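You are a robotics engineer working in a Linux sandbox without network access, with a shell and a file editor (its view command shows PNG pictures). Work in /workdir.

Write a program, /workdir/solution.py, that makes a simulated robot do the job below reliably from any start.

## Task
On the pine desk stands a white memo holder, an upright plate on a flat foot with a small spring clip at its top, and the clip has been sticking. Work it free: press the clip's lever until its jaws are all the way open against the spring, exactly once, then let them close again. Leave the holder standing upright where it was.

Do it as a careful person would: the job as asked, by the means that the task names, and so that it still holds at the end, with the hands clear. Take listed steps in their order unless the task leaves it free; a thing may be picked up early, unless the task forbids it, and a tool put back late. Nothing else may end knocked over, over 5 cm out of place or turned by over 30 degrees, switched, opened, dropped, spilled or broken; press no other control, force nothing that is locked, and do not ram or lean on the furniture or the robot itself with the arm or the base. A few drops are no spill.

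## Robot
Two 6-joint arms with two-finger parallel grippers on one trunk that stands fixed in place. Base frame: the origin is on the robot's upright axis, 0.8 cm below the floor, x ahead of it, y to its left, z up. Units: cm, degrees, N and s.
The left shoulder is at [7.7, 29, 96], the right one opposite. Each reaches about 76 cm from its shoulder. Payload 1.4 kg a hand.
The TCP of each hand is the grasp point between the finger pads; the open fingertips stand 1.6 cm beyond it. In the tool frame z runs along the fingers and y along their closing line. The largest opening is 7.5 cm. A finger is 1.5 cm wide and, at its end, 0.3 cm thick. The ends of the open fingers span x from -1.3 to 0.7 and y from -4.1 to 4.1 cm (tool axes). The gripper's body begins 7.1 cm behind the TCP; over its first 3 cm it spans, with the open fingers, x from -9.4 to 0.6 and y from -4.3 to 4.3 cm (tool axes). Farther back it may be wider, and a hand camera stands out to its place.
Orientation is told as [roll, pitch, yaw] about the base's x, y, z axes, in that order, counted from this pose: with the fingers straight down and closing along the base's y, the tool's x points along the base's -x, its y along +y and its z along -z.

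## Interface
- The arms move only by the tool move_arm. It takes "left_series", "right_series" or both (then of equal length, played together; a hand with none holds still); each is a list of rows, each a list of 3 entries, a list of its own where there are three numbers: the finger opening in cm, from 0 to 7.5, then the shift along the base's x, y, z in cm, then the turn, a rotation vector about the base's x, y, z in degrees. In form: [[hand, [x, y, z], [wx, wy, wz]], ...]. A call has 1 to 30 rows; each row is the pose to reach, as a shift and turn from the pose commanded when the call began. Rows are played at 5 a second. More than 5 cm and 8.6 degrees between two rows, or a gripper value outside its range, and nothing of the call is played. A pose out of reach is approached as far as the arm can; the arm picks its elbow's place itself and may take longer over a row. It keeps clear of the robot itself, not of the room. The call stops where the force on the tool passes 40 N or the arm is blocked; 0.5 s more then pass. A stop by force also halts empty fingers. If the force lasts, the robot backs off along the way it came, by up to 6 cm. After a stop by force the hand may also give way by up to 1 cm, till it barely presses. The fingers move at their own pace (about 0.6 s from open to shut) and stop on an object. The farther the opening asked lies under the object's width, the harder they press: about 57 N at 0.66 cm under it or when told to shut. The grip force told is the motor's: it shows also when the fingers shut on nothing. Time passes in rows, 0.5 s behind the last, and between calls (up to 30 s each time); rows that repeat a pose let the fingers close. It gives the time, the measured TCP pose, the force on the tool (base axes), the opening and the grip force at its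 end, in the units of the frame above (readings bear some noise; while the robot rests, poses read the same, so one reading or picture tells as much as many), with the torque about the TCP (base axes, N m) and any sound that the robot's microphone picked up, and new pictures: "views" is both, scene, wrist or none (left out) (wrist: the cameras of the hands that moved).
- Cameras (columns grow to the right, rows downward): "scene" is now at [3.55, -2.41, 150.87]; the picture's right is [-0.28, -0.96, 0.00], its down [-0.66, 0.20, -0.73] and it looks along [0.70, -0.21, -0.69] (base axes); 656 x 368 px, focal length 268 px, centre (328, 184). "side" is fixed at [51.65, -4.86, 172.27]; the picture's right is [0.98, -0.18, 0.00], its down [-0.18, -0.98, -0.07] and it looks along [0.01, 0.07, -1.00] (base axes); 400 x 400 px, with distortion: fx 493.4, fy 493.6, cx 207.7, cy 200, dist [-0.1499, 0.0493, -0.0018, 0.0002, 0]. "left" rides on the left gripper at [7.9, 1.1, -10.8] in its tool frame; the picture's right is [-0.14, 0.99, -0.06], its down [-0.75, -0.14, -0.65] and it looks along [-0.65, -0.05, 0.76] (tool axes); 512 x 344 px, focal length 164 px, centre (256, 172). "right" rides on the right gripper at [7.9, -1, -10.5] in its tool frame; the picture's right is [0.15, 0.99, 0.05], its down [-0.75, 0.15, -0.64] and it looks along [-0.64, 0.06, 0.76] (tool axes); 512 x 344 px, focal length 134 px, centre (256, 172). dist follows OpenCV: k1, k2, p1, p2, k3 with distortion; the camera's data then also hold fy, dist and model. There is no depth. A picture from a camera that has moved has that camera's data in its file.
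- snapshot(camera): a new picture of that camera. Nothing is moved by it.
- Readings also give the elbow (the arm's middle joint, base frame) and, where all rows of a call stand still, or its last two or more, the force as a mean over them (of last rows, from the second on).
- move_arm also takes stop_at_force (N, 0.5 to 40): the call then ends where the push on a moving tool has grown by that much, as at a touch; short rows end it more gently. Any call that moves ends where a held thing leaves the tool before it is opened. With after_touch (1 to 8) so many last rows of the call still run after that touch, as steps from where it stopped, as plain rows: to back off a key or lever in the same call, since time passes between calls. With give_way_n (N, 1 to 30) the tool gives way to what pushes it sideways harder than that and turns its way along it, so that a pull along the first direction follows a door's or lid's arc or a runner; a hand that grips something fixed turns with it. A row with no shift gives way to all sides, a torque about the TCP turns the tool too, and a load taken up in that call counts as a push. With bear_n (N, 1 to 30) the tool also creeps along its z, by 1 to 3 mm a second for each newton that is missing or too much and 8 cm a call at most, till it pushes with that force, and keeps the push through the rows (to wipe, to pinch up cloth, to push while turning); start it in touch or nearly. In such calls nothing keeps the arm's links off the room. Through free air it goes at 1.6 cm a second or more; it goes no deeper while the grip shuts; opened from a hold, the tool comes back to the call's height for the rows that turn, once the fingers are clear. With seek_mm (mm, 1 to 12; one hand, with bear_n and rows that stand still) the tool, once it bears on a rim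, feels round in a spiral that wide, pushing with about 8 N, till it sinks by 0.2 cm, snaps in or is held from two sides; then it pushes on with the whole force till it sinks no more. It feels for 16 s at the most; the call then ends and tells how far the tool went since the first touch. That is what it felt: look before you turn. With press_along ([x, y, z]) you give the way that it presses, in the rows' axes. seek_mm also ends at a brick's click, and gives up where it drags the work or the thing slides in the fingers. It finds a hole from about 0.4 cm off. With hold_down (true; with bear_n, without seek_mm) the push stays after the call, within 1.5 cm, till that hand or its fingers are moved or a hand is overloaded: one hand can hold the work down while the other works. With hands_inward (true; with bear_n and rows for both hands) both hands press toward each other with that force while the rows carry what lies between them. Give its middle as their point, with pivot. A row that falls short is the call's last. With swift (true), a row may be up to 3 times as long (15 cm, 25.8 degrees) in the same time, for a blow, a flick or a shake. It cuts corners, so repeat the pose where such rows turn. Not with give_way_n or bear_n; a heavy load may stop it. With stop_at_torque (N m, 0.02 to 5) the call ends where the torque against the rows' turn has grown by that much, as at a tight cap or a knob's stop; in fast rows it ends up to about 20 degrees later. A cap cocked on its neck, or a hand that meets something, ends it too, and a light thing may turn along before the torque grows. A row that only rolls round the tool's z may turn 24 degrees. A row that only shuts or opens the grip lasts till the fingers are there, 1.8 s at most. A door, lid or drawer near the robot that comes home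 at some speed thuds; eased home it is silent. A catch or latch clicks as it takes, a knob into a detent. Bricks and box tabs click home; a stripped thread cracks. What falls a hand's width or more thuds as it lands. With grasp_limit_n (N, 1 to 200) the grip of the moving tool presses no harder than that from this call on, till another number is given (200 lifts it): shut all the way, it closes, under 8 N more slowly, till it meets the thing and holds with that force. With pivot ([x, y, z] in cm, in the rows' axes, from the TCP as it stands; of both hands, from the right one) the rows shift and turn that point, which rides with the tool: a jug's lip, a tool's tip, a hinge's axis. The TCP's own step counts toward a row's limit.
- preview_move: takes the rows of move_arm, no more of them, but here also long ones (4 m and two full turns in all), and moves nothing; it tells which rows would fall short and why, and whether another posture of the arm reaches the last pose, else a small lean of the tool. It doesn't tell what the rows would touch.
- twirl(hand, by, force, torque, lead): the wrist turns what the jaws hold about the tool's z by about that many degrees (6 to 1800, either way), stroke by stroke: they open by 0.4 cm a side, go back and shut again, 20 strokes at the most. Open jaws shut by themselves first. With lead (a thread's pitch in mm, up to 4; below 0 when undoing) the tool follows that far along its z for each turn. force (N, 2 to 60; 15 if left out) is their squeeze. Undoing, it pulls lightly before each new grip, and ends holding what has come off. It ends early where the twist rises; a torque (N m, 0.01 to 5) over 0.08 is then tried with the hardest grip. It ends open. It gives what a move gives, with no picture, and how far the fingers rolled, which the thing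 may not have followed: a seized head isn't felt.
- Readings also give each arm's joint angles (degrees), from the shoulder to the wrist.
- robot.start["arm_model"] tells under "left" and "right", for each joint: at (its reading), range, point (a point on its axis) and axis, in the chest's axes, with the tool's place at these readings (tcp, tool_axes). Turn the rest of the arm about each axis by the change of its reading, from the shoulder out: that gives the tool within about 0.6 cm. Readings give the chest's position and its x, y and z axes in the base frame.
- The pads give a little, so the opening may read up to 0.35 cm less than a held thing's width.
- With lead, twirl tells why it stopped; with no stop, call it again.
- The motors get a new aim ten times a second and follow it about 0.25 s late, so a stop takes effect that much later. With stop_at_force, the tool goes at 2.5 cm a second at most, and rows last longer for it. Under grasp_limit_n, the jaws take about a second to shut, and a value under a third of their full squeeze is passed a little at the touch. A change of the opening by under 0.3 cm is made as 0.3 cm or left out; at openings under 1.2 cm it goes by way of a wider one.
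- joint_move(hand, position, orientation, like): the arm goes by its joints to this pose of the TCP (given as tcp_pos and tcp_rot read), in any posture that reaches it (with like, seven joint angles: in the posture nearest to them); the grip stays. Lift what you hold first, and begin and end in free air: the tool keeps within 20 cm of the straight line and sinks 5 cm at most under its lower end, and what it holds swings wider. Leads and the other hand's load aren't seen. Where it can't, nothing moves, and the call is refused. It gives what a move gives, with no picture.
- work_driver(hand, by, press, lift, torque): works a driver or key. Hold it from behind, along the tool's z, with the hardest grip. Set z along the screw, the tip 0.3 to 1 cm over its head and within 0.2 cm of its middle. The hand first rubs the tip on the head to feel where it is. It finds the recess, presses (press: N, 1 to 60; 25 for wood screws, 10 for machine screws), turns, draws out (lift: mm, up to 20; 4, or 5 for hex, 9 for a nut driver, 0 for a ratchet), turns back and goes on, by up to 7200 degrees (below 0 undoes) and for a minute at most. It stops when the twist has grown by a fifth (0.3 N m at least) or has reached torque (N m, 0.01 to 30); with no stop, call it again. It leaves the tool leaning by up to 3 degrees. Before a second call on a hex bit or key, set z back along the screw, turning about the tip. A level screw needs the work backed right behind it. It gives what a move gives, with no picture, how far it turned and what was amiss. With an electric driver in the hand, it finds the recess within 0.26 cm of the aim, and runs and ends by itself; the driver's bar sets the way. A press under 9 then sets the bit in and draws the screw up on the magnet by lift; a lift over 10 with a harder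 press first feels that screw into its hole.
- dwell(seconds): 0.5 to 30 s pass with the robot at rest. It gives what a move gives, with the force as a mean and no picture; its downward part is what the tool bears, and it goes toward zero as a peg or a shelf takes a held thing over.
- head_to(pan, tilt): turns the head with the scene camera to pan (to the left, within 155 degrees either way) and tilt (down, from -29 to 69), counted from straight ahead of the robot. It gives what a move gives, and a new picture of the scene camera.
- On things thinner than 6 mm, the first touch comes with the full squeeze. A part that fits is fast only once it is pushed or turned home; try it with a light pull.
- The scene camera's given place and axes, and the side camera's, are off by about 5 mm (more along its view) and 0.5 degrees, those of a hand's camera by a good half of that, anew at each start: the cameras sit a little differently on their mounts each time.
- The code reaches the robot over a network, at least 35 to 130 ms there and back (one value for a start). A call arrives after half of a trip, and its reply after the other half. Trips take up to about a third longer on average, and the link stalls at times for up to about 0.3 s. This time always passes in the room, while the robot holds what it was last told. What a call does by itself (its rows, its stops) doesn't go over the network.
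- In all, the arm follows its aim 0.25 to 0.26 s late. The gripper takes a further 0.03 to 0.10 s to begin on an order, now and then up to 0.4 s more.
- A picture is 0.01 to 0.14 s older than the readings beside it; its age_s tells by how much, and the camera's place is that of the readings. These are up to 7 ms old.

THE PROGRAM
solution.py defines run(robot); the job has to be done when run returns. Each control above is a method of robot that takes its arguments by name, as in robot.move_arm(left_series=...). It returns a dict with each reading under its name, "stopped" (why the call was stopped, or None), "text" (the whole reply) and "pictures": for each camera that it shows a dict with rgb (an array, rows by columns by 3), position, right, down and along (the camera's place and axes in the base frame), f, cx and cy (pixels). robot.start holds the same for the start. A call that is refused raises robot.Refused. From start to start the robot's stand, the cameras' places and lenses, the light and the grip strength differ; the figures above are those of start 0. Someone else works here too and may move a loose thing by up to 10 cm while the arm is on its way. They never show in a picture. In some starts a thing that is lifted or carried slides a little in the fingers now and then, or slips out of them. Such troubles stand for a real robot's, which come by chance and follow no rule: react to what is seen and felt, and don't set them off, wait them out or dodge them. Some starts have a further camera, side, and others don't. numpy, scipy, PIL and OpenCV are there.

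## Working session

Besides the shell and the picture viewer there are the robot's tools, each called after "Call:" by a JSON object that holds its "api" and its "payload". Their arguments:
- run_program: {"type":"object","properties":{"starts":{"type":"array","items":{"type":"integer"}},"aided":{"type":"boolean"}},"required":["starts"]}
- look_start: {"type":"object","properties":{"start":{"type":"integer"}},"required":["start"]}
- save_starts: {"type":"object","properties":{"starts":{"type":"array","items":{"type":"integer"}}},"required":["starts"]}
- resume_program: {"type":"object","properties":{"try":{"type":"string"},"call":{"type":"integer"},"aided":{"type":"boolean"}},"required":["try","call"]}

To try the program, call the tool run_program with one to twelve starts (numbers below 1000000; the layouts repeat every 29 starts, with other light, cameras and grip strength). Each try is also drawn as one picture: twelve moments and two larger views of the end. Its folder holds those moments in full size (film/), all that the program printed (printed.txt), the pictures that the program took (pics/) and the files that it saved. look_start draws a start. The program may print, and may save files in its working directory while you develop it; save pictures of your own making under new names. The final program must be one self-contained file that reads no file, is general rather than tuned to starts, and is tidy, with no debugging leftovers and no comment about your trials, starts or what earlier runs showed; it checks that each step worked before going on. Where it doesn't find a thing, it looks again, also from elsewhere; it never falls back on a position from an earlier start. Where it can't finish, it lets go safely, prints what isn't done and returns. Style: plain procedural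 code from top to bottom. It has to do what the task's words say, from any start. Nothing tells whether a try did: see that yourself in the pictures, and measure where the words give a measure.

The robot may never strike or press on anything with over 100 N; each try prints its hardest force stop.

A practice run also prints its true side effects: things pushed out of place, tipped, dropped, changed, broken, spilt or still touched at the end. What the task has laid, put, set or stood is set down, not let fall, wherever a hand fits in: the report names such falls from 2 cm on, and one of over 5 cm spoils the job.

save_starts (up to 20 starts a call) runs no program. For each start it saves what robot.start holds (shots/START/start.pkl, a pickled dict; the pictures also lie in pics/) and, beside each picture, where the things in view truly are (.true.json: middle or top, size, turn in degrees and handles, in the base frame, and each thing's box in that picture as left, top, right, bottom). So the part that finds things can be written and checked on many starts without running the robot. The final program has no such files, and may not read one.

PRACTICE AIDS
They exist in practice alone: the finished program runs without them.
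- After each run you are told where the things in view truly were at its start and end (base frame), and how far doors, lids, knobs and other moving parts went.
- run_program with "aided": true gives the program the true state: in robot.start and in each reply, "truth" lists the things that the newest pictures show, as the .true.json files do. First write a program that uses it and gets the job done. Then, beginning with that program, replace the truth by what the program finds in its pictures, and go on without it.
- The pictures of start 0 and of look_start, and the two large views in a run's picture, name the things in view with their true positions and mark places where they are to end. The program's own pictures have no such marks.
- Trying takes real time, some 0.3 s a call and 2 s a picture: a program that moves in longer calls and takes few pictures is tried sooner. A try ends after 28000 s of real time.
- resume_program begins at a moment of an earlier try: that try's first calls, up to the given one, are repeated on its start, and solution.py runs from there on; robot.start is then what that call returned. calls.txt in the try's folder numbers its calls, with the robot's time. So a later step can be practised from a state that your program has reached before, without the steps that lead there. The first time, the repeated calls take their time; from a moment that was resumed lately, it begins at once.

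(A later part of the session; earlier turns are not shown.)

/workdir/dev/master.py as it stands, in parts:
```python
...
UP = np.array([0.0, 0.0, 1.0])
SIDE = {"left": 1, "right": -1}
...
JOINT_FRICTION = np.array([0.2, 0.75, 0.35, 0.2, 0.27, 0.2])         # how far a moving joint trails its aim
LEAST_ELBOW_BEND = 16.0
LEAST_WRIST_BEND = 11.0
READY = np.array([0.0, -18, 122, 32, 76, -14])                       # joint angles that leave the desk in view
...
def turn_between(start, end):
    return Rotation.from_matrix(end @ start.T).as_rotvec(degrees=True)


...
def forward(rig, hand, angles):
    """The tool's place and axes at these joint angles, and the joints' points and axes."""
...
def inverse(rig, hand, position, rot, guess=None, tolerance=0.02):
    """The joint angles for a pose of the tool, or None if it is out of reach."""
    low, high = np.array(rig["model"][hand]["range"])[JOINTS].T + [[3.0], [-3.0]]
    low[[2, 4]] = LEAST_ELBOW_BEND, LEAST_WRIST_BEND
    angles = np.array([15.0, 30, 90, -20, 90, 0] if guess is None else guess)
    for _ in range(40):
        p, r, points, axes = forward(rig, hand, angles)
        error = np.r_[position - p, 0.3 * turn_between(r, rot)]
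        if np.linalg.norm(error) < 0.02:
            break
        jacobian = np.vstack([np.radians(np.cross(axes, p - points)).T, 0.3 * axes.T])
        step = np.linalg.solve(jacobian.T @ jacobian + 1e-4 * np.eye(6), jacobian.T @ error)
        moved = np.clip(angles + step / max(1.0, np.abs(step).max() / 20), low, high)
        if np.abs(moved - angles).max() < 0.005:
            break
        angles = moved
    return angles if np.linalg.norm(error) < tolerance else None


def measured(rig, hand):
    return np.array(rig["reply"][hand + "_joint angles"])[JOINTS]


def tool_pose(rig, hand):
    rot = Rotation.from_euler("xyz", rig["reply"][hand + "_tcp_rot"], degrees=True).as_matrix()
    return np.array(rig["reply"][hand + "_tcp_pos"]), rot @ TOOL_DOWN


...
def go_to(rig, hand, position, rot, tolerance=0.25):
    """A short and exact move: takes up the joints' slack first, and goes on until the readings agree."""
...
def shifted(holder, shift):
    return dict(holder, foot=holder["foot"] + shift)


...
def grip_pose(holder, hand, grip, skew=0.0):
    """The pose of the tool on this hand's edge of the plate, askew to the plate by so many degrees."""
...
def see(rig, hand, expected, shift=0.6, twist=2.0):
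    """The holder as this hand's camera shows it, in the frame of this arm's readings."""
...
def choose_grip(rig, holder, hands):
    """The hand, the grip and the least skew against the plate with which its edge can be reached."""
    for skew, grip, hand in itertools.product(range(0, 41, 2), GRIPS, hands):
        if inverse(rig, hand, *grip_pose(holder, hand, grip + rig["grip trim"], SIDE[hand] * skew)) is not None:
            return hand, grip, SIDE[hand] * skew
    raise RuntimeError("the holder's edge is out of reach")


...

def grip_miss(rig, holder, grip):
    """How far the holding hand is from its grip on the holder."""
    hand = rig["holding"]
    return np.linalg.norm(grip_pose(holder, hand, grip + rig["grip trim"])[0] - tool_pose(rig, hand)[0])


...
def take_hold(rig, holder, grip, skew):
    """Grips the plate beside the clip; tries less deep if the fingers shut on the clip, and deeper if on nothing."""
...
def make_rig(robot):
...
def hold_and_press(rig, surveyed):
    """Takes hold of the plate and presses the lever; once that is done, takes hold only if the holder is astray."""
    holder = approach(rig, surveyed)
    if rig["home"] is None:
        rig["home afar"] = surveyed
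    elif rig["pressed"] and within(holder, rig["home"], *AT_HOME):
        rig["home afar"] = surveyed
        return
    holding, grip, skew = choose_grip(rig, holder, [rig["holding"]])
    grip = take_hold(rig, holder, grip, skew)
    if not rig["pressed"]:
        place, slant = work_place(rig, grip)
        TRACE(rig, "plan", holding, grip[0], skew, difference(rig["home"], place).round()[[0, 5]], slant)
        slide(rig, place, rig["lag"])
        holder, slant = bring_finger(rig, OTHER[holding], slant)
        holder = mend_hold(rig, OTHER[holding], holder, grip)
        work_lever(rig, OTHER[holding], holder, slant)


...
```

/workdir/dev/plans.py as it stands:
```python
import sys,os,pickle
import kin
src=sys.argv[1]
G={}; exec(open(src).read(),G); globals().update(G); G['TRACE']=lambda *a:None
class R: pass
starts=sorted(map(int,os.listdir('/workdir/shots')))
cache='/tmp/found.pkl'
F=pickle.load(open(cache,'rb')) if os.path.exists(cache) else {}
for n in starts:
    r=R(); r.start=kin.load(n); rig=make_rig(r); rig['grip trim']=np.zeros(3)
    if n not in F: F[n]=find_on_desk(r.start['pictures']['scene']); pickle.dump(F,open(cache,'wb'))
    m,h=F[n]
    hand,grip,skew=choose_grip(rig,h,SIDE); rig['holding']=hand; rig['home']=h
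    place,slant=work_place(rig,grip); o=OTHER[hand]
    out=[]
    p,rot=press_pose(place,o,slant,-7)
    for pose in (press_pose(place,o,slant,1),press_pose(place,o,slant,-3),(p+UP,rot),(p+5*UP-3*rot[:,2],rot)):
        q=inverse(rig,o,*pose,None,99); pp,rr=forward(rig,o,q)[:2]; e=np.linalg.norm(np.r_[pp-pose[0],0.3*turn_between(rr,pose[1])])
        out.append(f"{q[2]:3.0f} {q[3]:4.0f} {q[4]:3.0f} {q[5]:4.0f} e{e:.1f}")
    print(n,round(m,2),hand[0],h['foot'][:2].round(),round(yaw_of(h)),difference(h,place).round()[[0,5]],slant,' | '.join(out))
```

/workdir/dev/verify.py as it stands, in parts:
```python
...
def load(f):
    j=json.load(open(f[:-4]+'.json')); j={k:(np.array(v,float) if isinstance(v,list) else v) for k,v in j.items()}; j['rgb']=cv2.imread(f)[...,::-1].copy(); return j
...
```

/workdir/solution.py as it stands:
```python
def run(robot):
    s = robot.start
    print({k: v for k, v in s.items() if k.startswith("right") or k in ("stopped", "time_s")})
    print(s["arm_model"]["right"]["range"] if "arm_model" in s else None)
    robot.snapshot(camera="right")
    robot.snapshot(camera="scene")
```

```bash
cd /workdir; cp dev/solution_v030.py solution.py; cd dev; cat > elbow.py <<'E'
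import sys,os,pickle,glob,kin
G={}; exec(open('master.py').read(),G); globals().update(G)
class R: pass
r=R(); r.start=kin.load(725389); rig=make_rig(r)
for e in (2,4,6,8,10,12,14,16,18,20,22,25,28,30,35):
    P=forward(rig,'right',np.array([12,96,e,0,30,0.]))[2]; print(e,round(np.linalg.norm((P[3]-P[1])),3),end=' | ')
print()
for hand in SIDE:
    p,rot=forward(rig,hand,measured(rig,hand))[:2]; q,rr=tool_pose(rig,hand); print(hand,(p-q).round(2),turn_between(rot,rr).round(2))
for a,t in (([12.5,96.3,8.0,-.4,30.1,-5.4],[69.37,-1.45,84.72]),([12.5,98.7,4.9,3.8,28.2,-7.4],[68.33,-1.46,83.12])):
    print(forward(rig,'right',np.array(a))[0]-t)
for d in sorted(glob.glob('/workdir/runs/0*')):
    if int(d.split('/')[-1][:3])<18 or not os.path.exists(d+'/log.pkl'): continue
    L=[e for e in pickle.load(open(d+'/log.pkl','rb')) if isinstance(e,dict) and e.get('tag')=='near']
    out=[]
    for hand in SIDE:
        v=[(e['last'][hand+'_joint angles'][3],round(float(e['aim'][hand][2]),1)) for e in L]
        if v and min(v)[0]<30: out.append(f"{hand} {sorted(set(v))[:5]}")
    if out: print(d.split('/')[-1],*out)
E
python elbow.py
```

```text
2 51.347 | 4 51.432 | 6 51.501 | 8 51.554 | 10 51.591 | 12 51.613 | 14 51.619 | 16 51.609 | 18 51.584 | 20 51.543 | 22 51.486 | 25 51.371 | 28 51.221 | 30 51.102 | 35 50.736 | 
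left [-0.02  0.02  0.  ] [-0.06 -0.03  0.1 ]
right [-0.01  0.04 -0.01] [-0.01 -0.08 -0.1 ]
[-0.01484108  0.01464751  0.03259676]
[0.0180219  0.01472638 0.08827432]
018_start17 right [(27.3, 23.3), (31.4, 30.9), (32.2, 32.0), (33.0, 34.5), (34.0, 34.5)]
018_start41 right [(23.1, 23.6), (24.5, 23.6), (26.4, 25.9), (28.4, 27.6), (28.7, 26.5)]
020_start27 left [(15.7, 20.1), (17.3, 20.0), (19.5, 19.9), (21.3, 20.1), (21.7, 20.0)]
020_start43 left [(20.2, 15.7), (21.6, 15.7), (25.2, 25.2), (36.3, 34.4), (39.7, 41.3)]
021_start27 left [(20.5, 18.8), (21.0, 21.8), (21.7, 21.8), (27.6, 24.2), (33.1, 34.0)]
021_start54 left [(28.6, 26.8), (30.2, 31.8), (30.3, 32.1), (30.5, 31.9), (30.6, 32.0)]
022_start12 left [(18.1, 20.0), (18.2, 22.4), (19.8, 17.8), (22.8, 25.1), (24.3, 25.7)]
022_start14 left [(21.1, 17.7), (21.4, 17.7), (25.0, 22.7), (26.8, 24.7), (33.9, 34.7)]
022_start24 left [(23.5, 26.9), (23.6, 26.7), (25.2, 3.8), (25.9, 26.4), (26.2, 26.8)]
023_start12 left [(23.4, 25.5), (23.9, 24.5), (24.7, 24.5), (26.6, 22.9), (36.9, 36.4)]
024_start64 left [(28.3, 28.8), (29.5, 28.8), (36.6, 38.7), (36.9, 39.2), (37.0, 38.2)]
024_start68 left [(29.9, 29.8), (43.3, 44.6), (43.4, 44.4), (43.5, 44.7), (43.7, 44.8)]
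024_start74 left [(21.2, 16.3), (24.3, 24.4), (24.5, 20.7), (35.5, 35.6), (41.1, 41.1)]
025_start75 right [(19.1, 20.8), (19.7, 21.1), (23.4, 20.8), (28.6, 26.6), (30.2, 30.0)]
025_start78 left [(20.6, 14.7), (23.6, 22.7), (25.9, 27.2), (26.2, 27.9), (26.7, 27.9)]
025_start79 left [(26.4, 23.3), (26.4, 26.4), (27.2, 26.9), (29.2, 28.0), (29.5, 28.0)]
027_start104 right [(23.4, 24.1), (26.8, 27.1), (30.2, 31.5), (31.9, 28.8), (34.8, 35.1)]
027_start133 right [(26.6, 27.6), (36.4, 35.0), (39.7, 40.0), (42.0, 40.9), (42.1, 42.1)]
027_start203568 right [(22.0, 21.2), (31.9, 33.4), (39.2, 38.7), (39.6, 38.7), (42.9, 43.2)]
027_start46 right [(25.2, 21.4), (31.6, 28.5), (31.9, 31.0), (33.6, 33.1), (39.8, 39.8)]
029_start1 left [(24.7, 20.6), (33.9, 34.4), (45.6, 48.3), (45.9, 47.7), (46.0, 47.3)]
```

```bash
cd /workdir/dev; cp master.py master_v3.py; python plans.py master.py > /tmp/p_old.txt
python - <<'E'
s=open('master.py').read()
s=s.replace("LEAST_ELBOW_BEND = 16.0\n","LEAST_ELBOW_BEND = 28.0                                              # the arm is straight at 14, and locks beyond it\n")
old="""    holding, grip, skew = choose_grip(rig, holder, [rig["holding"]])
    grip = take_hold(rig, holder, grip, skew)
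"""
new="""    holder = straddle(rig, holder)
    holding, grip, skew = choose_grip(rig, holder, [rig["holding"]])
    grip = take_hold(rig, holder, grip, skew)
"""
assert old in s; s=s.replace(old,new)
old="""def grip_miss(rig, holder, grip):"""
new='''def straddle(rig, holder):
    """Looks once more from just above the grip, since the camera hangs under the hand and comes near the desk."""
    hand, grip, skew = choose_grip(rig, holder, [rig["holding"]])
    go_to(rig, hand, *grip_pose(shifted(holder, 2 * UP), hand, grip, skew), tolerance=0.6)
    return see(rig, hand, holder, 0.8)


def grip_miss(rig, holder, grip):'''
assert old in s; s=s.replace(old,new)
open('master.py','w').write(s)
E
python plans.py master.py > /tmp/p_new.txt; paste -d'\n' <(cut -c1-52 /tmp/p_old.txt) <(cut -c1-52 /tmp/p_new.txt) | paste - - ; cat master.py devlog.py > ../solution.py
```

```text
0 0.87 l [66. -0.] -51 [0. 0.] 30  85  -35  39 -103 	0 0.87 l [66. -0.] -51 [0. 0.] 30  85  -35  39 -103 
1 0.8 l [70.  2.] 6 [  0. -65.] 30  73  -31  49  -99	1 0.8 l [70.  2.] 6 [  0. -65.] 30  73  -31  49  -99
2 0.81 l [68.  3.] -62 [0. 0.] 30  81  -36  54  -97 	2 0.81 l [68.  3.] -62 [0. 0.] 30  81  -36  54  -97 
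3 0.97 l [66. 10.] -79 [0. 5.] 30  75  -37  78  -92 	3 0.97 l [66. 10.] -79 [0. 5.] 30  75  -37  78  -92 
4 0.87 l [68. 10.] 21 [  0. -70.] 30  55  -22  45 -1	4 0.87 l [68. 10.] 21 [  0. -75.] 30  60  -26  52  -
5 0.96 l [69. -2.] 12 [ -2. -70.] 30  88  -39  45 -1	5 0.96 l [69. -2.] 12 [ -2. -70.] 30  88  -39  45 -1
6 0.91 l [69.  7.] -64 [0. 0.] 30  73  -33  62  -95 	6 0.91 l [69.  7.] -64 [0. 0.] 30  73  -33  62  -95 
7 0.97 l [65.  3.] -30 [  0. -20.] 30  87  -35  40 -	7 0.97 l [65.  3.] -30 [  0. -20.] 30  87  -35  40 -
8 0.98 l [68. 14.] -20 [  0. -30.] 25  54  -22  56  	8 0.98 l [68. 14.] -20 [  0. -30.] 20  57  -24  63  
9 0.97 l [70.  4.] -76 [0. 5.] 30  77  -36  68  -94 	9 0.97 l [70.  4.] -76 [0. 5.] 30  77  -36  68  -94 
10 0.83 l [70. -2.] -49 [ -2. -10.] 30  85  -37  46 	10 0.83 l [70. -2.] -49 [ -2. -10.] 30  85  -37  46 
11 0.96 l [65. 10.] 5 [  0. -45.] 30  64  -22  35 -1	11 0.96 l [65. 10.] 5 [  0. -45.] 30  64  -22  35 -1
12 0.97 l [71.  3.] -91 [ 0. 20.] 30  75  -37  66  -	12 0.97 l [71.  3.] -91 [ 0. 20.] 30  75  -37  66  -
13 0.92 l [66.  9.] -42 [0. 0.] 30  63  -23  37 -104	13 0.92 l [66.  9.] -42 [0. 0.] 30  63  -23  37 -104
14 0.96 l [74. -2.] -66 [-2.  5.] 30  70  -31  48  -	14 0.96 l [74. -2.] -66 [-2.  5.] 30  70  -31  48  -
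15 0.96 l [63. 10.] -83 [0. 5.] 30  85  -41  86  -91	15 0.96 l [63. 10.] -83 [0. 5.] 30  85  -41  86  -91
16 0.95 l [70. -9.] -68 [0. 5.] 30  88  -37  44 -100	16 0.95 l [70. -9.] -68 [0. 5.] 30  88  -37  44 -100
17 0.87 r [64. -4.] -98 [ 0. -5.] 30  96  -48  78  -	17 0.87 r [64. -4.] -98 [ 0. -5.] 30  96  -48  78  -
18 0.95 l [65. 13.] -73 [0. 5.] 30  74  -34  75  -93	18 0.95 l [65. 13.] -73 [0. 5.] 30  74  -34  75  -93
19 0.97 l [72.  8.] -8 [ -2. -45.] 30  58  -23  48  	19 0.97 l [72.  8.] -8 [ -2. -45.] 30  58  -23  48  
20 0.92 l [70. -7.] -68 [0. 5.] 30  85  -38  45 -100	20 0.92 l [70. -7.] -68 [0. 5.] 30  85  -38  45 -100
21 0.92 l [71. -2.] -70 [0. 5.] 30  77  -35  52  -98	21 0.92 l [71. -2.] -70 [0. 5.] 30  77  -35  52  -98
22 0.88 l [65. -1.] 4 [  0. -55.] 30  91  -36  38 -1	22 0.88 l [65. -1.] 4 [  0. -55.] 30  91  -36  38 -1
23 0.94 l [68. 15.] 13 [ -2. -60.] 25  55  -23  55  	23 0.94 l [68. 15.] 13 [ -2. -60.] 20  58  -26  61  
24 0.94 l [73.  7.] -87 [-2. 15.] 30  64  -29  70  -	24 0.94 l [73.  7.] -87 [-2. 20.] 30  63  -28  64  -
25 0.97 l [70. -8.] -27 [ -4. -35.] 30 100  -45  44 	25 0.97 l [70. -8.] -27 [ -4. -35.] 30 100  -45  44 
26 0.98 l [76. -4.] -26 [ -6. -35.] 30  82  -36  47 	26 0.98 l [76. -4.] -26 [ -6. -30.] 30  78  -32  40 
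27 0.9 l [72. -2.] 9 [ -2. -70.] 30  79  -35  48  -9	27 0.9 l [72. -2.] 9 [ -2. -70.] 30  79  -35  48  -9
28 0.97 l [70. -1.] -63 [0. 5.] 30  75  -32  45 -100	28 0.97 l [70. -1.] -63 [0. 5.] 30  75  -32  45 -100
29 0.96 l [66.  0.] -50 [0. 0.] 30  85  -35  38 -103	29 0.96 l [66.  0.] -50 [0. 0.] 30  85  -35  38 -103
30 0.78 l [66.  4.] -83 [0. 5.] 30  89  -44  79  -92	30 0.78 l [66.  4.] -83 [0. 5.] 30  89  -44  79  -92
31 0.89 l [65.  2.] -60 [0. 0.] 30  91  -42  54  -97	31 0.89 l [65.  2.] -60 [0. 0.] 30  91  -42  54  -97
32 0.95 l [67. 11.] -80 [0. 5.] 30  69  -34  80  -92	32 0.95 l [67. 11.] -80 [0. 5.] 30  69  -34  80  -92
33 0.9 l [69. 11.] 21 [  0. -75.] 30  56  -25  51  -	33 0.9 l [69. 11.] 21 [  0. -75.] 25  60  -28  58  -
41 0.94 l [69.  1.] -91 [ 0. 20.] 30  82  -41  65  -	41 0.94 l [69.  1.] -91 [ 0. 20.] 30  82  -41  65  -
43 0.94 l [75. -2.] -66 [-2.  5.] 30  65  -28  48  -	43 0.94 l [75. -2.] -66 [-2.  5.] 30  65  -28  48  -
51 0.94 l [66. -3.] 1 [  0. -55.] 30  91  -37  39 -1	51 0.94 l [66. -3.] 1 [  0. -55.] 30  91  -37  39 -1
53 0.95 l [72.  7.] -84 [ 0. 20.] 30  56  -24  59  -	53 0.95 l [72.  7.] -84 [ 0. 20.] 25  59  -26  66  -
54 0.97 l [71. -9.] -28 [ -6. -40.] 30 106  -50  51 	54 0.97 l [71. -9.] -28 [ -4. -30.] 30  94  -39  37 
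1000 0.94 l [75. -1.] -65 [-2.  5.] 30  66  -29  47 	1000 0.94 l [75. -1.] -65 [-2.  5.] 30  66  -29  47 
1001 0.97 l [63. 11.] -84 [ 0. 10.] 30  82  -39  82 	1001 0.97 l [63. 11.] -84 [ 0. 10.] 30  82  -39  82 
5002 0.82 l [75. -0.] -64 [-2.  5.] 30  59  -26  47 	5002 0.82 l [75. -0.] -64 [-2.  5.] 30  59  -26  47 
77777 0.85 l [71. -0.] -63 [0. 5.] 30  71  -30  46 -	77777 0.85 l [71. -0.] -63 [0. 5.] 30  71  -30  46 -
123456 0.95 l [69. 11.] -79 [ 0. 10.] 30  63  -30  7	123456 0.95 l [69. 11.] -79 [0. 5.] 30  63  -31  79 
200001 0.96 r [65. -3.] -98 [ 0. -5.] 30  94  -47  7	200001 0.96 r [65. -3.] -98 [ 0. -5.] 30  94  -47  7
500000 0.96 l [65. 10.] 6 [  0. -45.] 30  62  -21  3	500000 0.96 l [65. 10.] 6 [  0. -45.] 30  62  -21  3
654321 0.94 l [68. 15.] 13 [  0. -65.] 20  54  -25  	654321 0.94 l [68. 15.] 13 [ -2. -60.] 25  59  -26  
725389 0.95 r [69.  3.] -92 [  0. -15.] 30  91  -45 	725389 0.95 l [69.  3.] -92 [ 0. 20.] 30  81  -41  6
888888 0.81 l [69.  5.] -76 [0. 5.] 30  76  -36  69 	888888 0.81 l [69.  5.] -76 [0. 5.] 30  76  -36  69 
999999 0.97 l [72. -2.] -69 [0. 5.] 30  74  -33  52 	999999 0.97 l [72. -2.] -69 [0. 5.] 30  74  -33  52 
```

```bash
cd /workdir/dev; python - <<'E'
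s=open('master.py').read()
old="""        step = np.linalg.solve(jacobian.T @ jacobian + 1e-4 * np.eye(6), jacobian.T @ error)
        moved ="""
new="""        for _ in range(2):  # the second time without the joints that are held at a limit
            step = np.linalg.solve(jacobian.T @ jacobian + 1e-4 * np.eye(6), jacobian.T @ error)
            jacobian[:, np.where(step < 0, angles <= low, angles >= high)] = 0
        moved ="""
assert old in s
open('/tmp/m_mid.py','w').write(s)
s=s.replace(old,new)
open('master.py','w').write(s)
E
cat > ikt.py <<'E'
import kin,numpy as np
class R: pass
for src in ('master_v3.py','/tmp/m_mid.py','master.py'):
    G={}; exec(open(src).read(),G)
    r=R(); r.start=kin.load(725389); rig=G['make_rig'](r)
    q=np.array([12,85,40,-15,30,-5.]); p,rot=G['forward'](rig,'right',q)[:2]; out=[]
    for d in (0.5,1.0,1.2,1.4,1.6,2,2.5,3,5):
        a=G['inverse'](rig,'right',p+[d,0,0],rot,q,np.inf); pp,rr=G['forward'](rig,'right',a)[:2]
        out.append(f"{d}: el{a[2]:.0f} {(pp-p-[d,0,0]).round(1)} {np.linalg.norm(G['turn_between'](rr,rot)):.1f}")
    print(src,' | '.join(out))
E
python ikt.py;  python plans.py master.py > /tmp/p_new2.txt; diff <(cut -c1-42 /tmp/p_new.txt) <(cut -c1-42 /tmp/p_new2.txt); cat master.py devlog.py > ../solution.py
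```

```text
master_v3.py 0.5: el35 [-0. -0.  0.] 0.0 | 1.0: el28 [-0. -0.  0.] 0.0 | 1.2: el24 [-0. -0.  0.] 0.0 | 1.4: el16 [-0.2 -0.  -0.5] 0.7 | 1.6: el16 [-1.2 -0.3 -2.9] 4.4 | 2: el16 [-4.3 -0.9 -9.4] 14.2 | 2.5: el16 [-3.5 -0.7 -6.2] 10.1 | 3: el16 [ -8.1  -1.6 -14.1] 22.8 | 5: el16 [-11.8  -2.3 -16. ] 28.3
/tmp/m_mid.py 0.5: el35 [-0. -0.  0.] 0.0 | 1.0: el28 [-0.1 -0.  -0.3] 0.4 | 1.2: el28 [-0.9 -0.2 -2. ] 3.0 | 1.4: el28 [-1.6 -0.3 -3.3] 5.2 | 1.6: el28 [-2.3 -0.5 -4.4] 7.0 | 2: el28 [-5.3 -1.1 -9.9] 15.6 | 2.5: el28 [ -6.3  -1.3 -10.8] 17.4 | 3: el28 [ -8.1  -1.6 -12.7] 21.3 | 5: el28 [-13.1  -2.6 -16.4] 30.3
master.py 0.5: el35 [-0. -0.  0.] 0.0 | 1.0: el28 [-0. -0.  0.] 0.0 | 1.2: el28 [-0.1 -0.   0. ] 0.4 | 1.4: el28 [-0.2 -0.   0. ] 0.7 | 1.6: el28 [-0.3 -0.1  0. ] 1.0 | 2: el28 [-0.5 -0.1  0.1] 1.6 | 2.5: el28 [-0.8 -0.1  0.1] 2.4 | 3: el28 [-1.  -0.2  0.1] 3.2 | 5: el28 [-2.1 -0.4  0.3] 6.3
```

Call:
{"api": "run_program", "payload": {"starts": [725389,41,14,24,79,27,870345,104], "aided": true}}

```text
start 725389: the program ran to its end; ended at 145 s after 95 calls; force stops 0; side effects: none; picture: runs/037_start725389/film.png
truly, at the start (base frame, cm): memo holder jaw middle [69.2, 2.3, 87.9], turned to -0.0 degrees (shut 0.0, open 25.0); blue phone stand back rest middle [58.0, -28.0, 79.6], turned to 27.0 degrees (shut 10.0, open 84.0); blue phone stand middle [58.0, -28.0, 75.5], turned -103.0 degrees; mouse middle [50.5, -40.6, 77.0], turned -114.0 degrees; mouse pad middle [49.8, -39.9, 75.1], turned -139.0 degrees; mouse left button middle [53.6, -40.8, 77.9], slid to -0.0 (shut 0.0, open 0.2); pine desk right first drawer middle [38.5, -35.2, 63.8], slid to 0.0 (shut 0.0, open 40.0); mouse right button middle [52.7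, -42.8, 77.9], slid to -0.0 (shut 0.0, open 0.2); address book middle [35.6, -50.9, 75.5], turned -134.0 degrees
truly, at the end (base frame, cm): memo holder jaw middle [68.9, 2.6, 87.9], turned to -0.0 degrees (shut 0.0, open 25.0); blue phone stand back rest middle [58.0, -28.0, 79.6], turned to 27.0 degrees (shut 10.0, open 84.0); mouse middle [50.5, -40.6, 77.0], turned -114.0 degrees; mouse left button middle [53.6, -40.8, 77.9], slid to -0.0 (shut 0.0, open 0.2); mouse pad middle [49.8, -39.9, 75.1], turned -139.0 degrees; mouse right button middle [52.7, -42.8, 77.9], slid to -0.0 (shut 0.0, open 0.2); blue phone stand middle [58.0, -28.0, 75.5], turned -103.0 degrees; address book middle [35.6, -50.9, 75.5], turned -134.0 degrees; answering machine page key middle [64.3, -36.6, 78.4], slid to -0.0 (shut 0.0, open 0.2); answering machine erase key middle [66.5, -35.2, 78.4], slid to -0.0 (shut 0.0, open 0.2); cordless phone middle [69.7, -40.5, 83.9], turned -149.0 degrees; pine desk right first drawer middle [38.5, -35.2, 63.8], slid to 0.0 (shut 0.0, open 40.0); answering machine play key middle [68.8, -33.9, 78.4], slid to -0.0 (shut 0.0, open 0.2); keyboard number pad three key middle [69.7, -25.5, 76.9], slid to -0.0 (shut 0.0, open 0.3); answering machine middle [68.4, -38.3, 77.9], turned -149.0 degrees; keyboard number pad six key middle [71.0, -26.9, 76.9], slid to -0.0 (shut 0.0, open 0.3)
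truly, parts that move: memo holder jaw turns from 0 (shut) to 25 (open) degrees: -0 at the start, -0 to 25 on the way, -0 at the end; blue phone stand back rest turns from 10 (shut) to 84 (open) degrees: 27 at the start, 27 to 27 on the way, 27 at the end; mouse left button slides from 0 (shut) to 2 (open) mm: -0 at the start, -0 to -0 on the way, -0 at the end; pine desk right first drawer slides from 0 (shut) to 400 (open) mm: 0 at the start, 0 to 0 on the way, 0 at the end; mouse right button slides from 0 (shut) to 2 (open) mm: -0 at the start, -0 to -0 on the way, -0 at the end; answering machine page key slides from 0 (shut) to 2 (open) mm: -0 at the start, -0 to -0 on the way, -0 at the end; answering machine erase key slides from 0 (shut) to 2 (open) mm: -0 at the start, -0 to -0 on the way, -0 at the end; answering machine play key slides from 0 (shut) to 2 (open) mm: -0 at the start, -0 to -0 on the way, -0 at the end
Done.
[off [-0.3 -0.3  0.9]] [plan right 5.0 -20 [  0. -20.] 30] [finger [-0.2 -0.1  0.8] 30] [grip 2.2 1.1 0.25] [grip 1.7 1.7 0.96] 1:-0.0/3.0/0.2/x0.0 3:2.2/5.2/0.2 5:9.5/15.4/0.3 7:15.2/20.8/0.3 <thud> 10:24.9/31.8/0.2 13:25.0/31.7/0.2 16:25.0/31.6/0.2 19:25.0/31.2/0.2/x0.1 [shut 0] [ -0.3   0.  -15.6] min share 0.79

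start 41: the program ran to its end; ended at 141 s after 95 calls; force stops 0; side effects: none; picture: runs/037_start41/film.png
truly, at the start (base frame, cm): memo holder jaw middle [69.2, 2.3, 87.9], turned to -0.0 degrees (shut 0.0, open 25.0); blue phone stand back rest middle [58.0, -28.0, 79.6], turned to 27.0 degrees (shut 10.0, open 84.0); blue phone stand middle [58.0, -28.0, 75.5], turned -103.0 degrees; mouse middle [50.5, -40.6, 77.0], turned -114.0 degrees; mouse pad middle [49.8, -39.9, 75.1], turned -139.0 degrees; mouse left button middle [53.6, -40.8, 77.9], slid to -0.0 (shut 0.0, open 0.2); pine desk right first drawer middle [38.5, -35.2, 63.8], slid to 0.0 (shut 0.0, open 40.0); mouse right button middle [52.7, -42.8, 77.9], slid to -0.0 (shut 0.0, open 0.2)
truly, at the end (base frame, cm): memo holder jaw middle [69.5, 1.8, 87.9], turned to -0.0 degrees (shut 0.0, open 25.0); blue phone stand back rest middle [58.0, -28.0, 79.6], turned to 27.0 degrees (shut 10.0, open 84.0); mouse middle [50.5, -40.6, 77.0], turned -114.0 degrees; mouse left button middle [53.6, -40.8, 77.9], slid to -0.0 (shut 0.0, open 0.2); mouse pad middle [49.8, -39.9, 75.1], turned -139.0 degrees; mouse right button middle [52.7, -42.8, 77.9], slid to -0.0 (shut 0.0, open 0.2); blue phone stand middle [58.0, -28.0, 75.5], turned -103.0 degrees; address book middle [35.6, -50.9, 75.5], turned -134.0 degrees; answering machine page key middle [64.3, -36.6, 78.4], slid to -0.0 (shut 0.0, open 0.2); answering machine erase key middle [66.5, -35.2, 78.4], slid to -0.0 (shut 0.0, open 0.2); pine desk right first drawer middle [38.5, -35.2, 63.8], slid to 0.0 (shut 0.0, open 40.0); cordless phone middle [69.7, -40.5, 83.9], turned -149.0 degrees; answering machine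 play key middle [68.8, -33.9, 78.4], slid to -0.0 (shut 0.0, open 0.2); keyboard number pad three key middle [69.7, -25.5, 76.9], slid to -0.0 (shut 0.0, open 0.3); answering machine middle [68.4, -38.3, 77.9], turned -149.0 degrees; keyboard number pad six key middle [71.0, -26.9, 76.9], slid to -0.0 (shut 0.0, open 0.3)
truly, parts that move: memo holder jaw turns from 0 (shut) to 25 (open) degrees: -0 at the start, -0 to 25 on the way, -0 at the end; blue phone stand back rest turns from 10 (shut) to 84 (open) degrees: 27 at the start, 27 to 27 on the way, 27 at the end; mouse left button slides from 0 (shut) to 2 (open) mm: -0 at the start, -0 to -0 on the way, -0 at the end; pine desk right first drawer slides from 0 (shut) to 400 (open) mm: 0 at the start, 0 to 0 on the way, 0 at the end; mouse right button slides from 0 (shut) to 2 (open) mm: -0 at the start, -0 to -0 on the way, -0 at the end; answering machine page key slides from 0 (shut) to 2 (open) mm: -0 at the start, -0 to -0 on the way, -0 at the end; answering machine erase key slides from 0 (shut) to 2 (open) mm: -0 at the start, -0 to -0 on the way, -0 at the end; answering machine play key slides from 0 (shut) to 2 (open) mm: -0 at the start, -0 to -0 on the way, -0 at the end
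Done.
[off [-0.  -0.2  0.3]] [plan left 5.0 18 [ 0. 20.] 30] [finger [-0.2 -0.1  0.2] 30] [grip 0.9 1.6 1.66] [grip 2.3 2.8 1.54] 1:-0.0/3.2/-0.1/x0.1 3:1.6/6.6/-0.1 5:9.4/12.9/-0.0 7:13.9/17.2/-0.0 10:22.3/26.1/-0.1 <thud> 13:25.0/29.1/-0.1 16:25.0/28.4/-0.1 19:25.0/27.6/-0.1/x0.2 [shut 0] [ 0.3 -0.3 13.3] min share 0.7

start 14: the program ran to its end; ended at 129 s after 80 calls; force stops 0; side effects: none; picture: runs/037_start14/film.png
truly, at the start (base frame, cm): memo holder jaw middle [75.2, -1.6, 87.7], turned to -0.0 degrees (shut 0.0, open 25.0); mouse middle [53.7, -42.4, 76.7], turned -105.0 degrees; mouse pad middle [52.9, -41.7, 74.8], turned -130.0 degrees; mouse left button middle [56.7, -42.0, 77.7], slid to -0.0 (shut 0.0, open 0.2); blue phone stand back rest middle [66.2, -31.3, 79.4], turned to 27.0 degrees (shut 10.0, open 84.0)
truly, at the end (base frame, cm): memo holder jaw middle [74.6, -1.7, 87.7], turned to -0.0 degrees (shut 0.0, open 25.0); mouse middle [53.7, -42.4, 76.7], turned -105.0 degrees; mouse left button middle [56.7, -42.0, 77.7], slid to -0.0 (shut 0.0, open 0.2); mouse pad middle [52.9, -41.7, 74.8], turned -130.0 degrees; mouse right button middle [56.2, -44.2, 77.7], slid to -0.0 (shut 0.0, open 0.2); blue phone stand back rest middle [66.2, -31.3, 79.4], turned to 27.0 degrees (shut 10.0, open 84.0); blue phone stand middle [66.2, -31.3, 75.3], turned -154.0 degrees; address book middle [42.8, -55.0, 75.2], turned -132.0 degrees; pine desk right first drawer middle [45.2, -39.2, 63.6], slid to 0.0 (shut 0.0, open 40.0); answering machine page key middle [71.0, -39.9, 78.1], slid to -0.0 (shut 0.0, open 0.2); answering machine erase key middle [73.2, -38.5, 78.1], slid to -0.0 (shut 0.0, open 0.2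); cordless phone call key middle [76.9, -42.1, 85.4], slid to -0.0 (shut 0.0, open 0.1); answering machine play key middle [75.4, -37.0, 78.1], slid to -0.0 (shut 0.0, open 0.2); keyboard number pad three key middle [76.1, -28.6, 76.6], slid to -0.0 (shut 0.0, open 0.3); cordless phone middle [76.6, -43.7, 83.6], turned -147.0 degrees
truly, parts that move: memo holder jaw turns from 0 (shut) to 25 (open) degrees: -0 at the start, -0 to 25 on the way, -0 at the end; mouse left button slides from 0 (shut) to 2 (open) mm: -0 at the start, -0 to -0 on the way, -0 at the end; blue phone stand back rest turns from 10 (shut) to 84 (open) degrees: 27 at the start, 27 to 27 on the way, 27 at the end; mouse right button slides from 0 (shut) to 2 (open) mm: -0 at the start, -0 to -0 on the way, -0 at the end; pine desk right first drawer slides from 0 (shut) to 400 (open) mm: 0 at the start, 0 to 0 on the way, 0 at the end; answering machine page key slides from 0 (shut) to 2 (open) mm: -0 at the start, -0 to -0 on the way, -0 at the end; answering machine erase key slides from 0 (shut) to 2 (open) mm: -0 at the start, -0 to -0 on the way, -0 at the end; cordless phone call key slides from 0 (shut) to 1 (open) mm: -0 at the start, -0 to -0 on the way, -0 at the end
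Done.
[off [-0.2 -0.2  0.6]] [plan left 5.0 12 [-4.  0.] 30] [finger [-0.4 -0.3  0.4] 30] [grip 1.3 1.9 1.58] 1:2.2/7.3/0.2/x0.2 3:7.0/12.8/0.3 5:12.4/21.6/0.1 7:19.6/29.6/0.0 <thud> 10:25.0/35.2/-0.1 13:25.0/36.2/-0.1 16:25.0/37.8/-0.1 19:25.0/37.9/-0.1/x0.2 [shut 0] [-0.7  0.1  7.6] min share 0.8

start 24: the program ran to its end; ended at 126 s after 81 calls; force stops 0; side effects: none; picture: runs/037_start24/film.png
truly, at the start (base frame, cm): memo holder jaw middle [71.8, 6.9, 89.4], turned to -0.0 degrees (shut 0.0, open 25.0)
truly, at the end (base frame, cm): memo holder jaw middle [70.9, 6.2, 89.4], turned to -0.0 degrees (shut 0.0, open 25.0); mouse middle [54.8, -34.9, 76.9], turned -131.0 degrees; mouse right button middle [56.2, -37.5, 77.8], slid to -0.0 (shut 0.0, open 0.2); mouse pad middle [54.3, -33.9, 75.0], turned -156.0 degrees; mouse left button middle [57.6, -35.9, 77.8], slid to -0.0 (shut 0.0, open 0.2); blue phone stand back rest middle [63.9, -22.3, 79.4], turned to 27.0 degrees (shut 10.0, open 84.0); address book middle [44.1, -48.5, 75.3], turned -128.0 degrees; blue phone stand middle [64.0, -22.3, 75.4], turned -156.0 degrees; pine desk right first drawer middle [45.2, -32.5, 63.7], slid to 0.0 (shut 0.0, open 40.0); answering machine page key middle [71.0, -31.0, 78.3], slid to -0.0 (shut 0.0, open 0.2); memo pad middle [53.9, -55.8, 77.4], turned -139.0 degrees; cordless phone end key middle [75.3, -34.2, 85.6], slid to -0.0 (shut 0.0, open 0.1); postcard box middle [53.9, -55.5, 75.9], turned -129.0 degrees; answering machine erase key middle [73.1, -29.5, 78.3], slid to -0.0 (shut 0.0, open 0.2); cordless phone call key middle [77.0, -32.8, 85.6], slid to -0.0 (shut 0.0, open 0.1); cordless phone middle [76.8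, -34.4, 83.8], turned -143.0 degrees
truly, parts that move: memo holder jaw turns from 0 (shut) to 25 (open) degrees: -0 at the start, -0 to 25 on the way, -0 at the end; mouse left button slides from 0 (shut) to 2 (open) mm: -0 at the start, -0 to -0 on the way, -0 at the end; blue phone stand back rest turns from 10 (shut) to 84 (open) degrees: 27 at the start, 27 to 27 on the way, 27 at the end; pine desk right first drawer slides from 0 (shut) to 400 (open) mm: 0 at the start, 0 to 0 on the way, 0 at the end; answering machine page key slides from 0 (shut) to 2 (open) mm: -0 at the start, -0 to -0 on the way, -0 at the end; cordless phone end key slides from 0 (shut) to 1 (open) mm: -0 at the start, -0 to -0 on the way, -0 at the end; answering machine erase key slides from 0 (shut) to 2 (open) mm: -0 at the start, -0 to -0 on the way, -0 at the end; cordless phone call key slides from 0 (shut) to 1 (open) mm: -0 at the start, -0 to -0 on the way, -0 at the end
Done.
[off [-0.5 -0.2  0.6]] [plan left 5.0 24 [-2. 20.] 30] [finger [-0.3  0.   0.3] 30] [grip 1.8 0.8 0.65] 1:2.2/4.0/-0.1/x-0.0 3:8.1/12.2/-0.1 5:13.6/17.8/-0.1 7:19.6/22.6/-0.1 <thud> 10:25.0/25.5/-0.1 13:25.0/26.2/-0.1 16:25.0/25.4/-0.0 19:25.0/25.4/-0.0/x0.4 [shut 3] [-1.  -0.4 16.4] min share 0.72

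start 79: the program ran to its end; ended at 131 s after 89 calls; force stops 0; side effects: none; picture: runs/037_start79/film.png
truly, at the start (base frame, cm): memo holder jaw middle [70.8, -3.3, 88.6], turned to -0.0 degrees (shut 0.0, open 25.0)
truly, at the end (base frame, cm): memo holder jaw middle [70.8, -3.4, 88.6], turned to -0.0 degrees (shut 0.0, open 25.0); blue phone stand back rest middle [60.7, -32.3, 80.0], turned to 27.0 degrees (shut 10.0, open 84.0); mouse left button middle [57.4, -43.7, 78.0], slid to -0.0 (shut 0.0, open 0.2); blue phone stand middle [60.7, -32.3, 75.6], turned -117.0 degrees; mouse middle [55.4, -46.0, 77.0], turned -63.0 degrees; mouse right button middle [58.4, -45.7, 78.0], slid to -0.0 (shut 0.0, open 0.2); mouse pad middle [54.4, -46.0, 75.1], turned -88.0 degrees; address book middle [38.1, -55.2, 75.6], turned -134.0 degrees; answering machine page key middle [66.9, -41.1, 78.4], slid to -0.0 (shut 0.0, open 0.2); pine desk right first drawer middle [41.1, -39.5, 63.9], slid to 0.0 (shut 0.0, open 40.0); answering machine erase key middle [69.2, -39.8, 78.4], slid to -0.0 (shut 0.0, open 0.2); answering machine play key middle [71.4, -38.4, 78.4], slid to -0.0 (shut 0.0, open 0.2); keyboard number pad three key middle [72.4, -30.1, 76.9], slid to -0.0 (shut 0.0, open 0.3); cordless phone middle [72.3, -45.1, 83.9], turned -149.0 degrees; keyboard number pad two key middle [73.9, -28.8, 76.9], slid to -0.0 (shut 0.0, open 0.3); keyboard number pad six key middle [73.7, -31.5, 76.9], slid to -0.0 (shut 0.0, open 0.3)
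truly, parts that move: memo holder jaw turns from 0 (shut) to 25 (open) degrees: -0 at the start, -0 to 25 on the way, -0 at the end; blue phone stand back rest turns from 10 (shut) to 84 (open) degrees: 27 at the start, 27 to 27 on the way, 27 at the end; pine desk right first drawer slides from 0 (shut) to 400 (open) mm: 0 at the start, 0 to 0 on the way, 0 at the end; answering machine play key slides from 0 (shut) to 2 (open) mm: -0 at the start, -0 to -0 on the way, -0 at the end; keyboard number pad three key slides from 0 (shut) to 3 (open) mm: -0 at the start, -0 to -0 on the way, -0 at the end; keyboard number pad two key slides from 0 (shut) to 3 (open) mm: -0 at the start, -0 to -0 on the way, -0 at the end; keyboard number pad six key slides from 0 (shut) to 3 (open) mm: -0 at the start, -0 to -0 on the way, -0 at the end; keyboard number pad zero key slides from 0 (shut) to 3 (open) mm: -0 at the start, -0 to -0 on the way, -0 at the end
Done.
[off [ 0.1 -0.3  0.4]] [plan left 5.0 4 [ 0. 10.] 30] [finger [-0.6 -0.2  0.8] 30] [grip 1.5 1.7 1.16] 1:-0.0/1.5/-0.1/x0.1 3:2.6/4.7/-0.2 5:7.3/13.5/-0.3 7:13.3/20.6/-0.3 10:22.3/27.7/-0.3 <thud> 13:23.8/32.0/-0.3 16:25.0/30.2/-0.3 19:25.0/29.2/-0.3/x0.0 [shut 2] [-0.1 -0.1  1.8] min share 0.77

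start 27: the program ran to its end; ended at 168 s after 104 calls; force stops 0; side effects: none; picture: runs/037_start27/film.png
truly, at the start (base frame, cm): memo holder jaw middle [72.1, -2.4, 88.9], turned to -0.0 degrees (shut 0.0, open 25.0); blue phone stand back rest middle [60.4, -31.0, 79.8], turned to 27.0 degrees (shut 10.0, open 84.0); blue phone stand middle [60.4, -31.0, 75.7], turned 168.0 degrees
truly, at the end (base frame, cm): memo holder jaw middle [72.2, -1.8, 88.9], turned to -0.0 degrees (shut 0.0, open 25.0); blue phone stand back rest middle [60.4, -31.0, 79.8], turned to 27.0 degrees (shut 10.0, open 84.0); blue phone stand middle [60.4, -31.0, 75.7], turned 168.0 degrees; mouse left button middle [59.2, -45.6, 78.1], slid to -0.0 (shut 0.0, open 0.2); mouse middle [56.8, -47.5, 77.2], turned -74.0 degrees; mouse pad middle [55.9, -47.4, 75.3], turned -99.0 degrees; mouse right button middle [59.8, -47.8, 78.1], slid to -0.0 (shut 0.0, open 0.2); address book middle [37.5, -54.9, 75.7], turned -134.0 degrees; answering machine page key middle [66.3, -40.6, 78.6], slid to -0.0 (shut 0.0, open 0.2); cordless phone end key middle [70.2, -44.2, 85.9], slid to -0.0 (shut 0.0, open 0.1); pine desk right first drawer middle [40.5, -39.2, 64.0], slid to 0.0 (shut 0.0, open 40.0); answering machine erase key middle [68.5, -39.3, 78.6], slid to -0.0 (shut 0.0, open 0.2); answering machine play key middle [70.7, -37.9, 78.6], slid to -0.0 (shut 0.0, open 0.2); cordless phone middle [71.7, -44.6, 84.1], turned -149.0 degrees; keyboard number pad three key middle [71.7, -29.6, 77.1], slid to -0.0 (shut 0.0, open 0.3); keyboard number pad two key middle [73.1, -28.3, 77.1], slid to -0.0 (shut 0.0, open 0.3)
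truly, parts that move: memo holder jaw turns from 0 (shut) to 25 (open) degrees: -0 at the start, -0 to 25 on the way, -0 at the end; blue phone stand back rest turns from 10 (shut) to 84 (open) degrees: 27 at the start, 27 to 27 on the way, 27 at the end; mouse left button slides from 0 (shut) to 2 (open) mm: -0 at the start, -0 to -0 on the way, -0 at the end; mouse right button slides from 0 (shut) to 2 (open) mm: -0 at the start, -0 to -0 on the way, -0 at the end; answering machine page key slides from 0 (shut) to 2 (open) mm: -0 at the start, -0 to -0 on the way, -0 at the end; pine desk right first drawer slides from 0 (shut) to 400 (open) mm: 0 at the start, 0 to 0 on the way, 0 at the end; answering machine erase key slides from 0 (shut) to 2 (open) mm: -0 at the start, -0 to -0 on the way, -0 at the end; answering machine play key slides from 0 (shut) to 2 (open) mm: -0 at the start, -0 to -0 on the way, -0 at the end
Done.
[off [-0.1 -0.2  0.2]] [plan left 25.0 0 [ -2. -65.] 30] [finger [-0.2  0.   0.8] 30] [grip 2.4 3.5 1.07] 1:-0.0/3.9/-0.5/x-0.1 1:3.7/4.6/0.3/x0.2 3:9.0/10.4/0.4 1:2.7/7.8/-0.2/x-0.0 3:6.4/9.8/-0.2 5:11.4/15.5/-0.1 7:16.2/19.5/-0.2 <thud> 10:24.3/26.7/-0.2 13:25.0/28.3/-0.2 16:25.0/29.3/-0.2 19:25.0/27.1/-0.2/x0.2 [shut 3] [0.1 0.7 0.1] min share 0.76

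start 870345: the program ran to its end; ended at 133 s after 79 calls; force stops 0; side effects: none; picture: runs/037_start870345/film.png
truly, at the start (base frame, cm): memo holder jaw middle [72.9, -4.4, 89.8], turned to -0.0 degrees (shut 0.0, open 25.0); mouse middle [50.6, -44.3, 78.0], turned -113.0 degrees; mouse pad middle [49.9, -43.5, 76.1], turned -138.0 degrees; mouse left button middle [53.6, -44.4, 79.0], slid to -0.0 (shut 0.0, open 0.2); blue phone stand back rest middle [63.1, -32.7, 80.9], turned to 27.0 degrees (shut 10.0, open 84.0); mouse right button middle [52.8, -46.4, 79.0], slid to -0.0 (shut 0.0, open 0.2); pine desk right first drawer middle [42.0, -39.9, 64.9], slid to 0.0 (shut 0.0, open 40.0)
truly, at the end (base frame, cm): memo holder jaw middle [73.4, -3.8, 89.8], turned to -0.0 degrees (shut 0.0, open 25.0); mouse middle [50.6, -44.3, 78.0], turned -113.0 degrees; mouse left button middle [53.6, -44.4, 79.0], slid to -0.0 (shut 0.0, open 0.2); mouse pad middle [49.9, -43.5, 76.1], turned -138.0 degrees; blue phone stand back rest middle [63.1, -32.7, 80.9], turned to 27.0 degrees (shut 10.0, open 84.0); mouse right button middle [52.8, -46.4, 79.0], slid to -0.0 (shut 0.0, open 0.2); blue phone stand middle [63.1, -32.7, 76.6], turned -141.0 degrees; address book middle [39.2, -55.7, 76.5], turned -134.0 degrees; pine desk right first drawer middle [42.0, -39.9, 64.9], slid to 0.0 (shut 0.0, open 40.0); answering machine page key middle [67.8, -41.3, 79.4], slid to -0.0 (shut 0.0, open 0.2); cordless phone end key middle [71.7, -44.9, 86.7], slid to -0.0 (shut 0.0, open 0.1); answering machine erase key middle [70.1, -40.0, 79.4], slid to -0.0 (shut 0.0, open 0.2); cordless phone three key middle [71.5, -45.0, 84.7], slid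 to -0.0 (shut 0.0, open 0.1); cordless phone call key middle [73.6, -43.7, 86.7], slid to -0.0 (shut 0.0, open 0.1); cordless phone six key middle [71.5, -45.0, 83.4], slid to -0.0 (shut 0.0, open 0.1); answering machine play key middle [72.3, -38.6, 79.4], slid to -0.0 (shut 0.0, open 0.2)
truly, parts that move: memo holder jaw turns from 0 (shut) to 25 (open) degrees: -0 at the start, -0 to 25 on the way, -0 at the end; mouse left button slides from 0 (shut) to 2 (open) mm: -0 at the start, -0 to -0 on the way, -0 at the end; blue phone stand back rest turns from 10 (shut) to 84 (open) degrees: 27 at the start, 27 to 27 on the way, 27 at the end; mouse right button slides from 0 (shut) to 2 (open) mm: -0 at the start, -0 to -0 on the way, -0 at the end; pine desk right first drawer slides from 0 (shut) to 400 (open) mm: 0 at the start, 0 to 0 on the way, 0 at the end; answering machine page key slides from 0 (shut) to 2 (open) mm: -0 at the start, -0 to -0 on the way, -0 at the end; answering machine erase key slides from 0 (shut) to 2 (open) mm: -0 at the start, -0 to -0 on the way, -0 at the end; answering machine play key slides from 0 (shut) to 2 (open) mm: -0 at the start, -0 to -0 on the way, -0 at the end
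Done.
[off [-0.2 -0.1  0.8]] [plan left 25.0 0 [ -6. -35.] 30] [finger [-0.3  0.   0.2] 30] [grip 1.5 4.4 2.43] 1:-0.0/-1.6/-0.2/x-0.0 3:4.9/4.7/-0.1 5:10.7/8.4/-0.1 7:15.6/13.6/-0.1 <thud> 10:24.4/21.4/-0.1 13:25.0/23.3/-0.1 16:25.0/21.4/-0.1 19:25.0/23.5/-0.1/x0.0 [shut 0] [0.6 0.7 0.1] min share 0.73

start 104: the program ran to its end; ended at 124 s after 83 calls; force stops 0; side effects: none; picture: runs/037_start104/film.png
truly, at the start (base frame, cm): memo holder jaw middle [63.1, -2.8, 88.5], turned to -0.0 degrees (shut 0.0, open 25.0); memo holder middle [64.0, -3.0, 81.6], turned -99.0 degrees; blue phone stand back rest middle [54.1, -30.7, 79.4], turned to 27.0 degrees (shut 10.0, open 84.0); blue phone stand middle [54.1, -30.7, 75.4], turned -174.0 degrees; mouse middle [41.4, -43.9, 76.8], turned -154.0 degrees; mouse pad middle [41.4, -42.9, 74.9], turned -179.0 degrees
truly, at the end (base frame, cm): memo holder jaw middle [63.4, -2.4, 88.5], turned to -0.0 degrees (shut 0.0, open 25.0); blue phone stand back rest middle [54.1, -30.7, 79.4], turned to 27.0 degrees (shut 10.0, open 84.0); mouse middle [41.4, -43.9, 76.8], turned -154.0 degrees; blue phone stand middle [54.1, -30.7, 75.4], turned -174.0 degrees; mouse left button middle [43.6, -46.0, 77.8], slid to -0.0 (shut 0.0, open 0.2); mouse pad middle [41.4, -42.9, 74.9], turned -179.0 degrees; mouse right button middle [41.6, -47.0, 77.8], slid to -0.0 (shut 0.0, open 0.2); answering machine page key middle [59.6, -40.6, 78.2], slid to -0.0 (shut 0.0, open 0.2); cordless phone end key middle [63.5, -44.2, 85.5], slid to -0.0 (shut 0.0, open 0.1); answering machine erase key middle [61.9, -39.2, 78.2], slid to -0.0 (shut 0.0, open 0.2); cordless phone three key middle [63.2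, -44.3, 83.5], slid to -0.0 (shut 0.0, open 0.1); cordless phone call key middle [65.4, -43.1, 85.5], slid to -0.0 (shut 0.0, open 0.1); cordless phone six key middle [63.2, -44.3, 82.2], slid to -0.0 (shut 0.0, open 0.1); answering machine play key middle [64.1, -37.9, 78.2], slid to -0.0 (shut 0.0, open 0.2); keyboard number pad three key middle [65.2, -29.6, 76.7], slid to -0.0 (shut 0.0, open 0.3); cordless phone middle [65.0, -44.6, 83.7], turned -150.0 degrees
truly, parts that move: memo holder jaw turns from 0 (shut) to 25 (open) degrees: -0 at the start, -0 to 25 on the way, -0 at the end; blue phone stand back rest turns from 10 (shut) to 84 (open) degrees: 27 at the start, 27 to 27 on the way, 27 at the end; mouse left button slides from 0 (shut) to 2 (open) mm: -0 at the start, -0 to -0 on the way, -0 at the end; mouse right button slides from 0 (shut) to 2 (open) mm: -0 at the start, -0 to -0 on the way, -0 at the end; answering machine page key slides from 0 (shut) to 2 (open) mm: -0 at the start, -0 to -0 on the way, -0 at the end; cordless phone end key slides from 0 (shut) to 1 (open) mm: -0 at the start, -0 to -0 on the way, -0 at the end; answering machine erase key slides from 0 (shut) to 2 (open) mm: -0 at the start, -0 to -0 on the way, -0 at the end; cordless phone call key slides from 0 (shut) to 1 (open) mm: -0 at the start, -0 to -0 on the way, -0 at the end
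Done.
[off [-0.5 -0.2  0.5]] [plan right 20.0 0 [-0. -5.] 30] [finger [-0.3 -0.1  0.8] 30] [grip 2.7 3.8 1.19] 1:-0.0/1.2/-0.1/x-0.3 3:6.3/10.5/-0.1 5:11.9/16.3/-0.2 7:15.0/20.8/-0.2 <thud> 10:24.6/29.2/-0.2 13:25.0/29.9/-0.2 16:25.0/30.3/-0.2 19:25.0/29.5/-0.2/x-0.3 [shut -1] [0.3 0.4 1.6] min share 0.79
```

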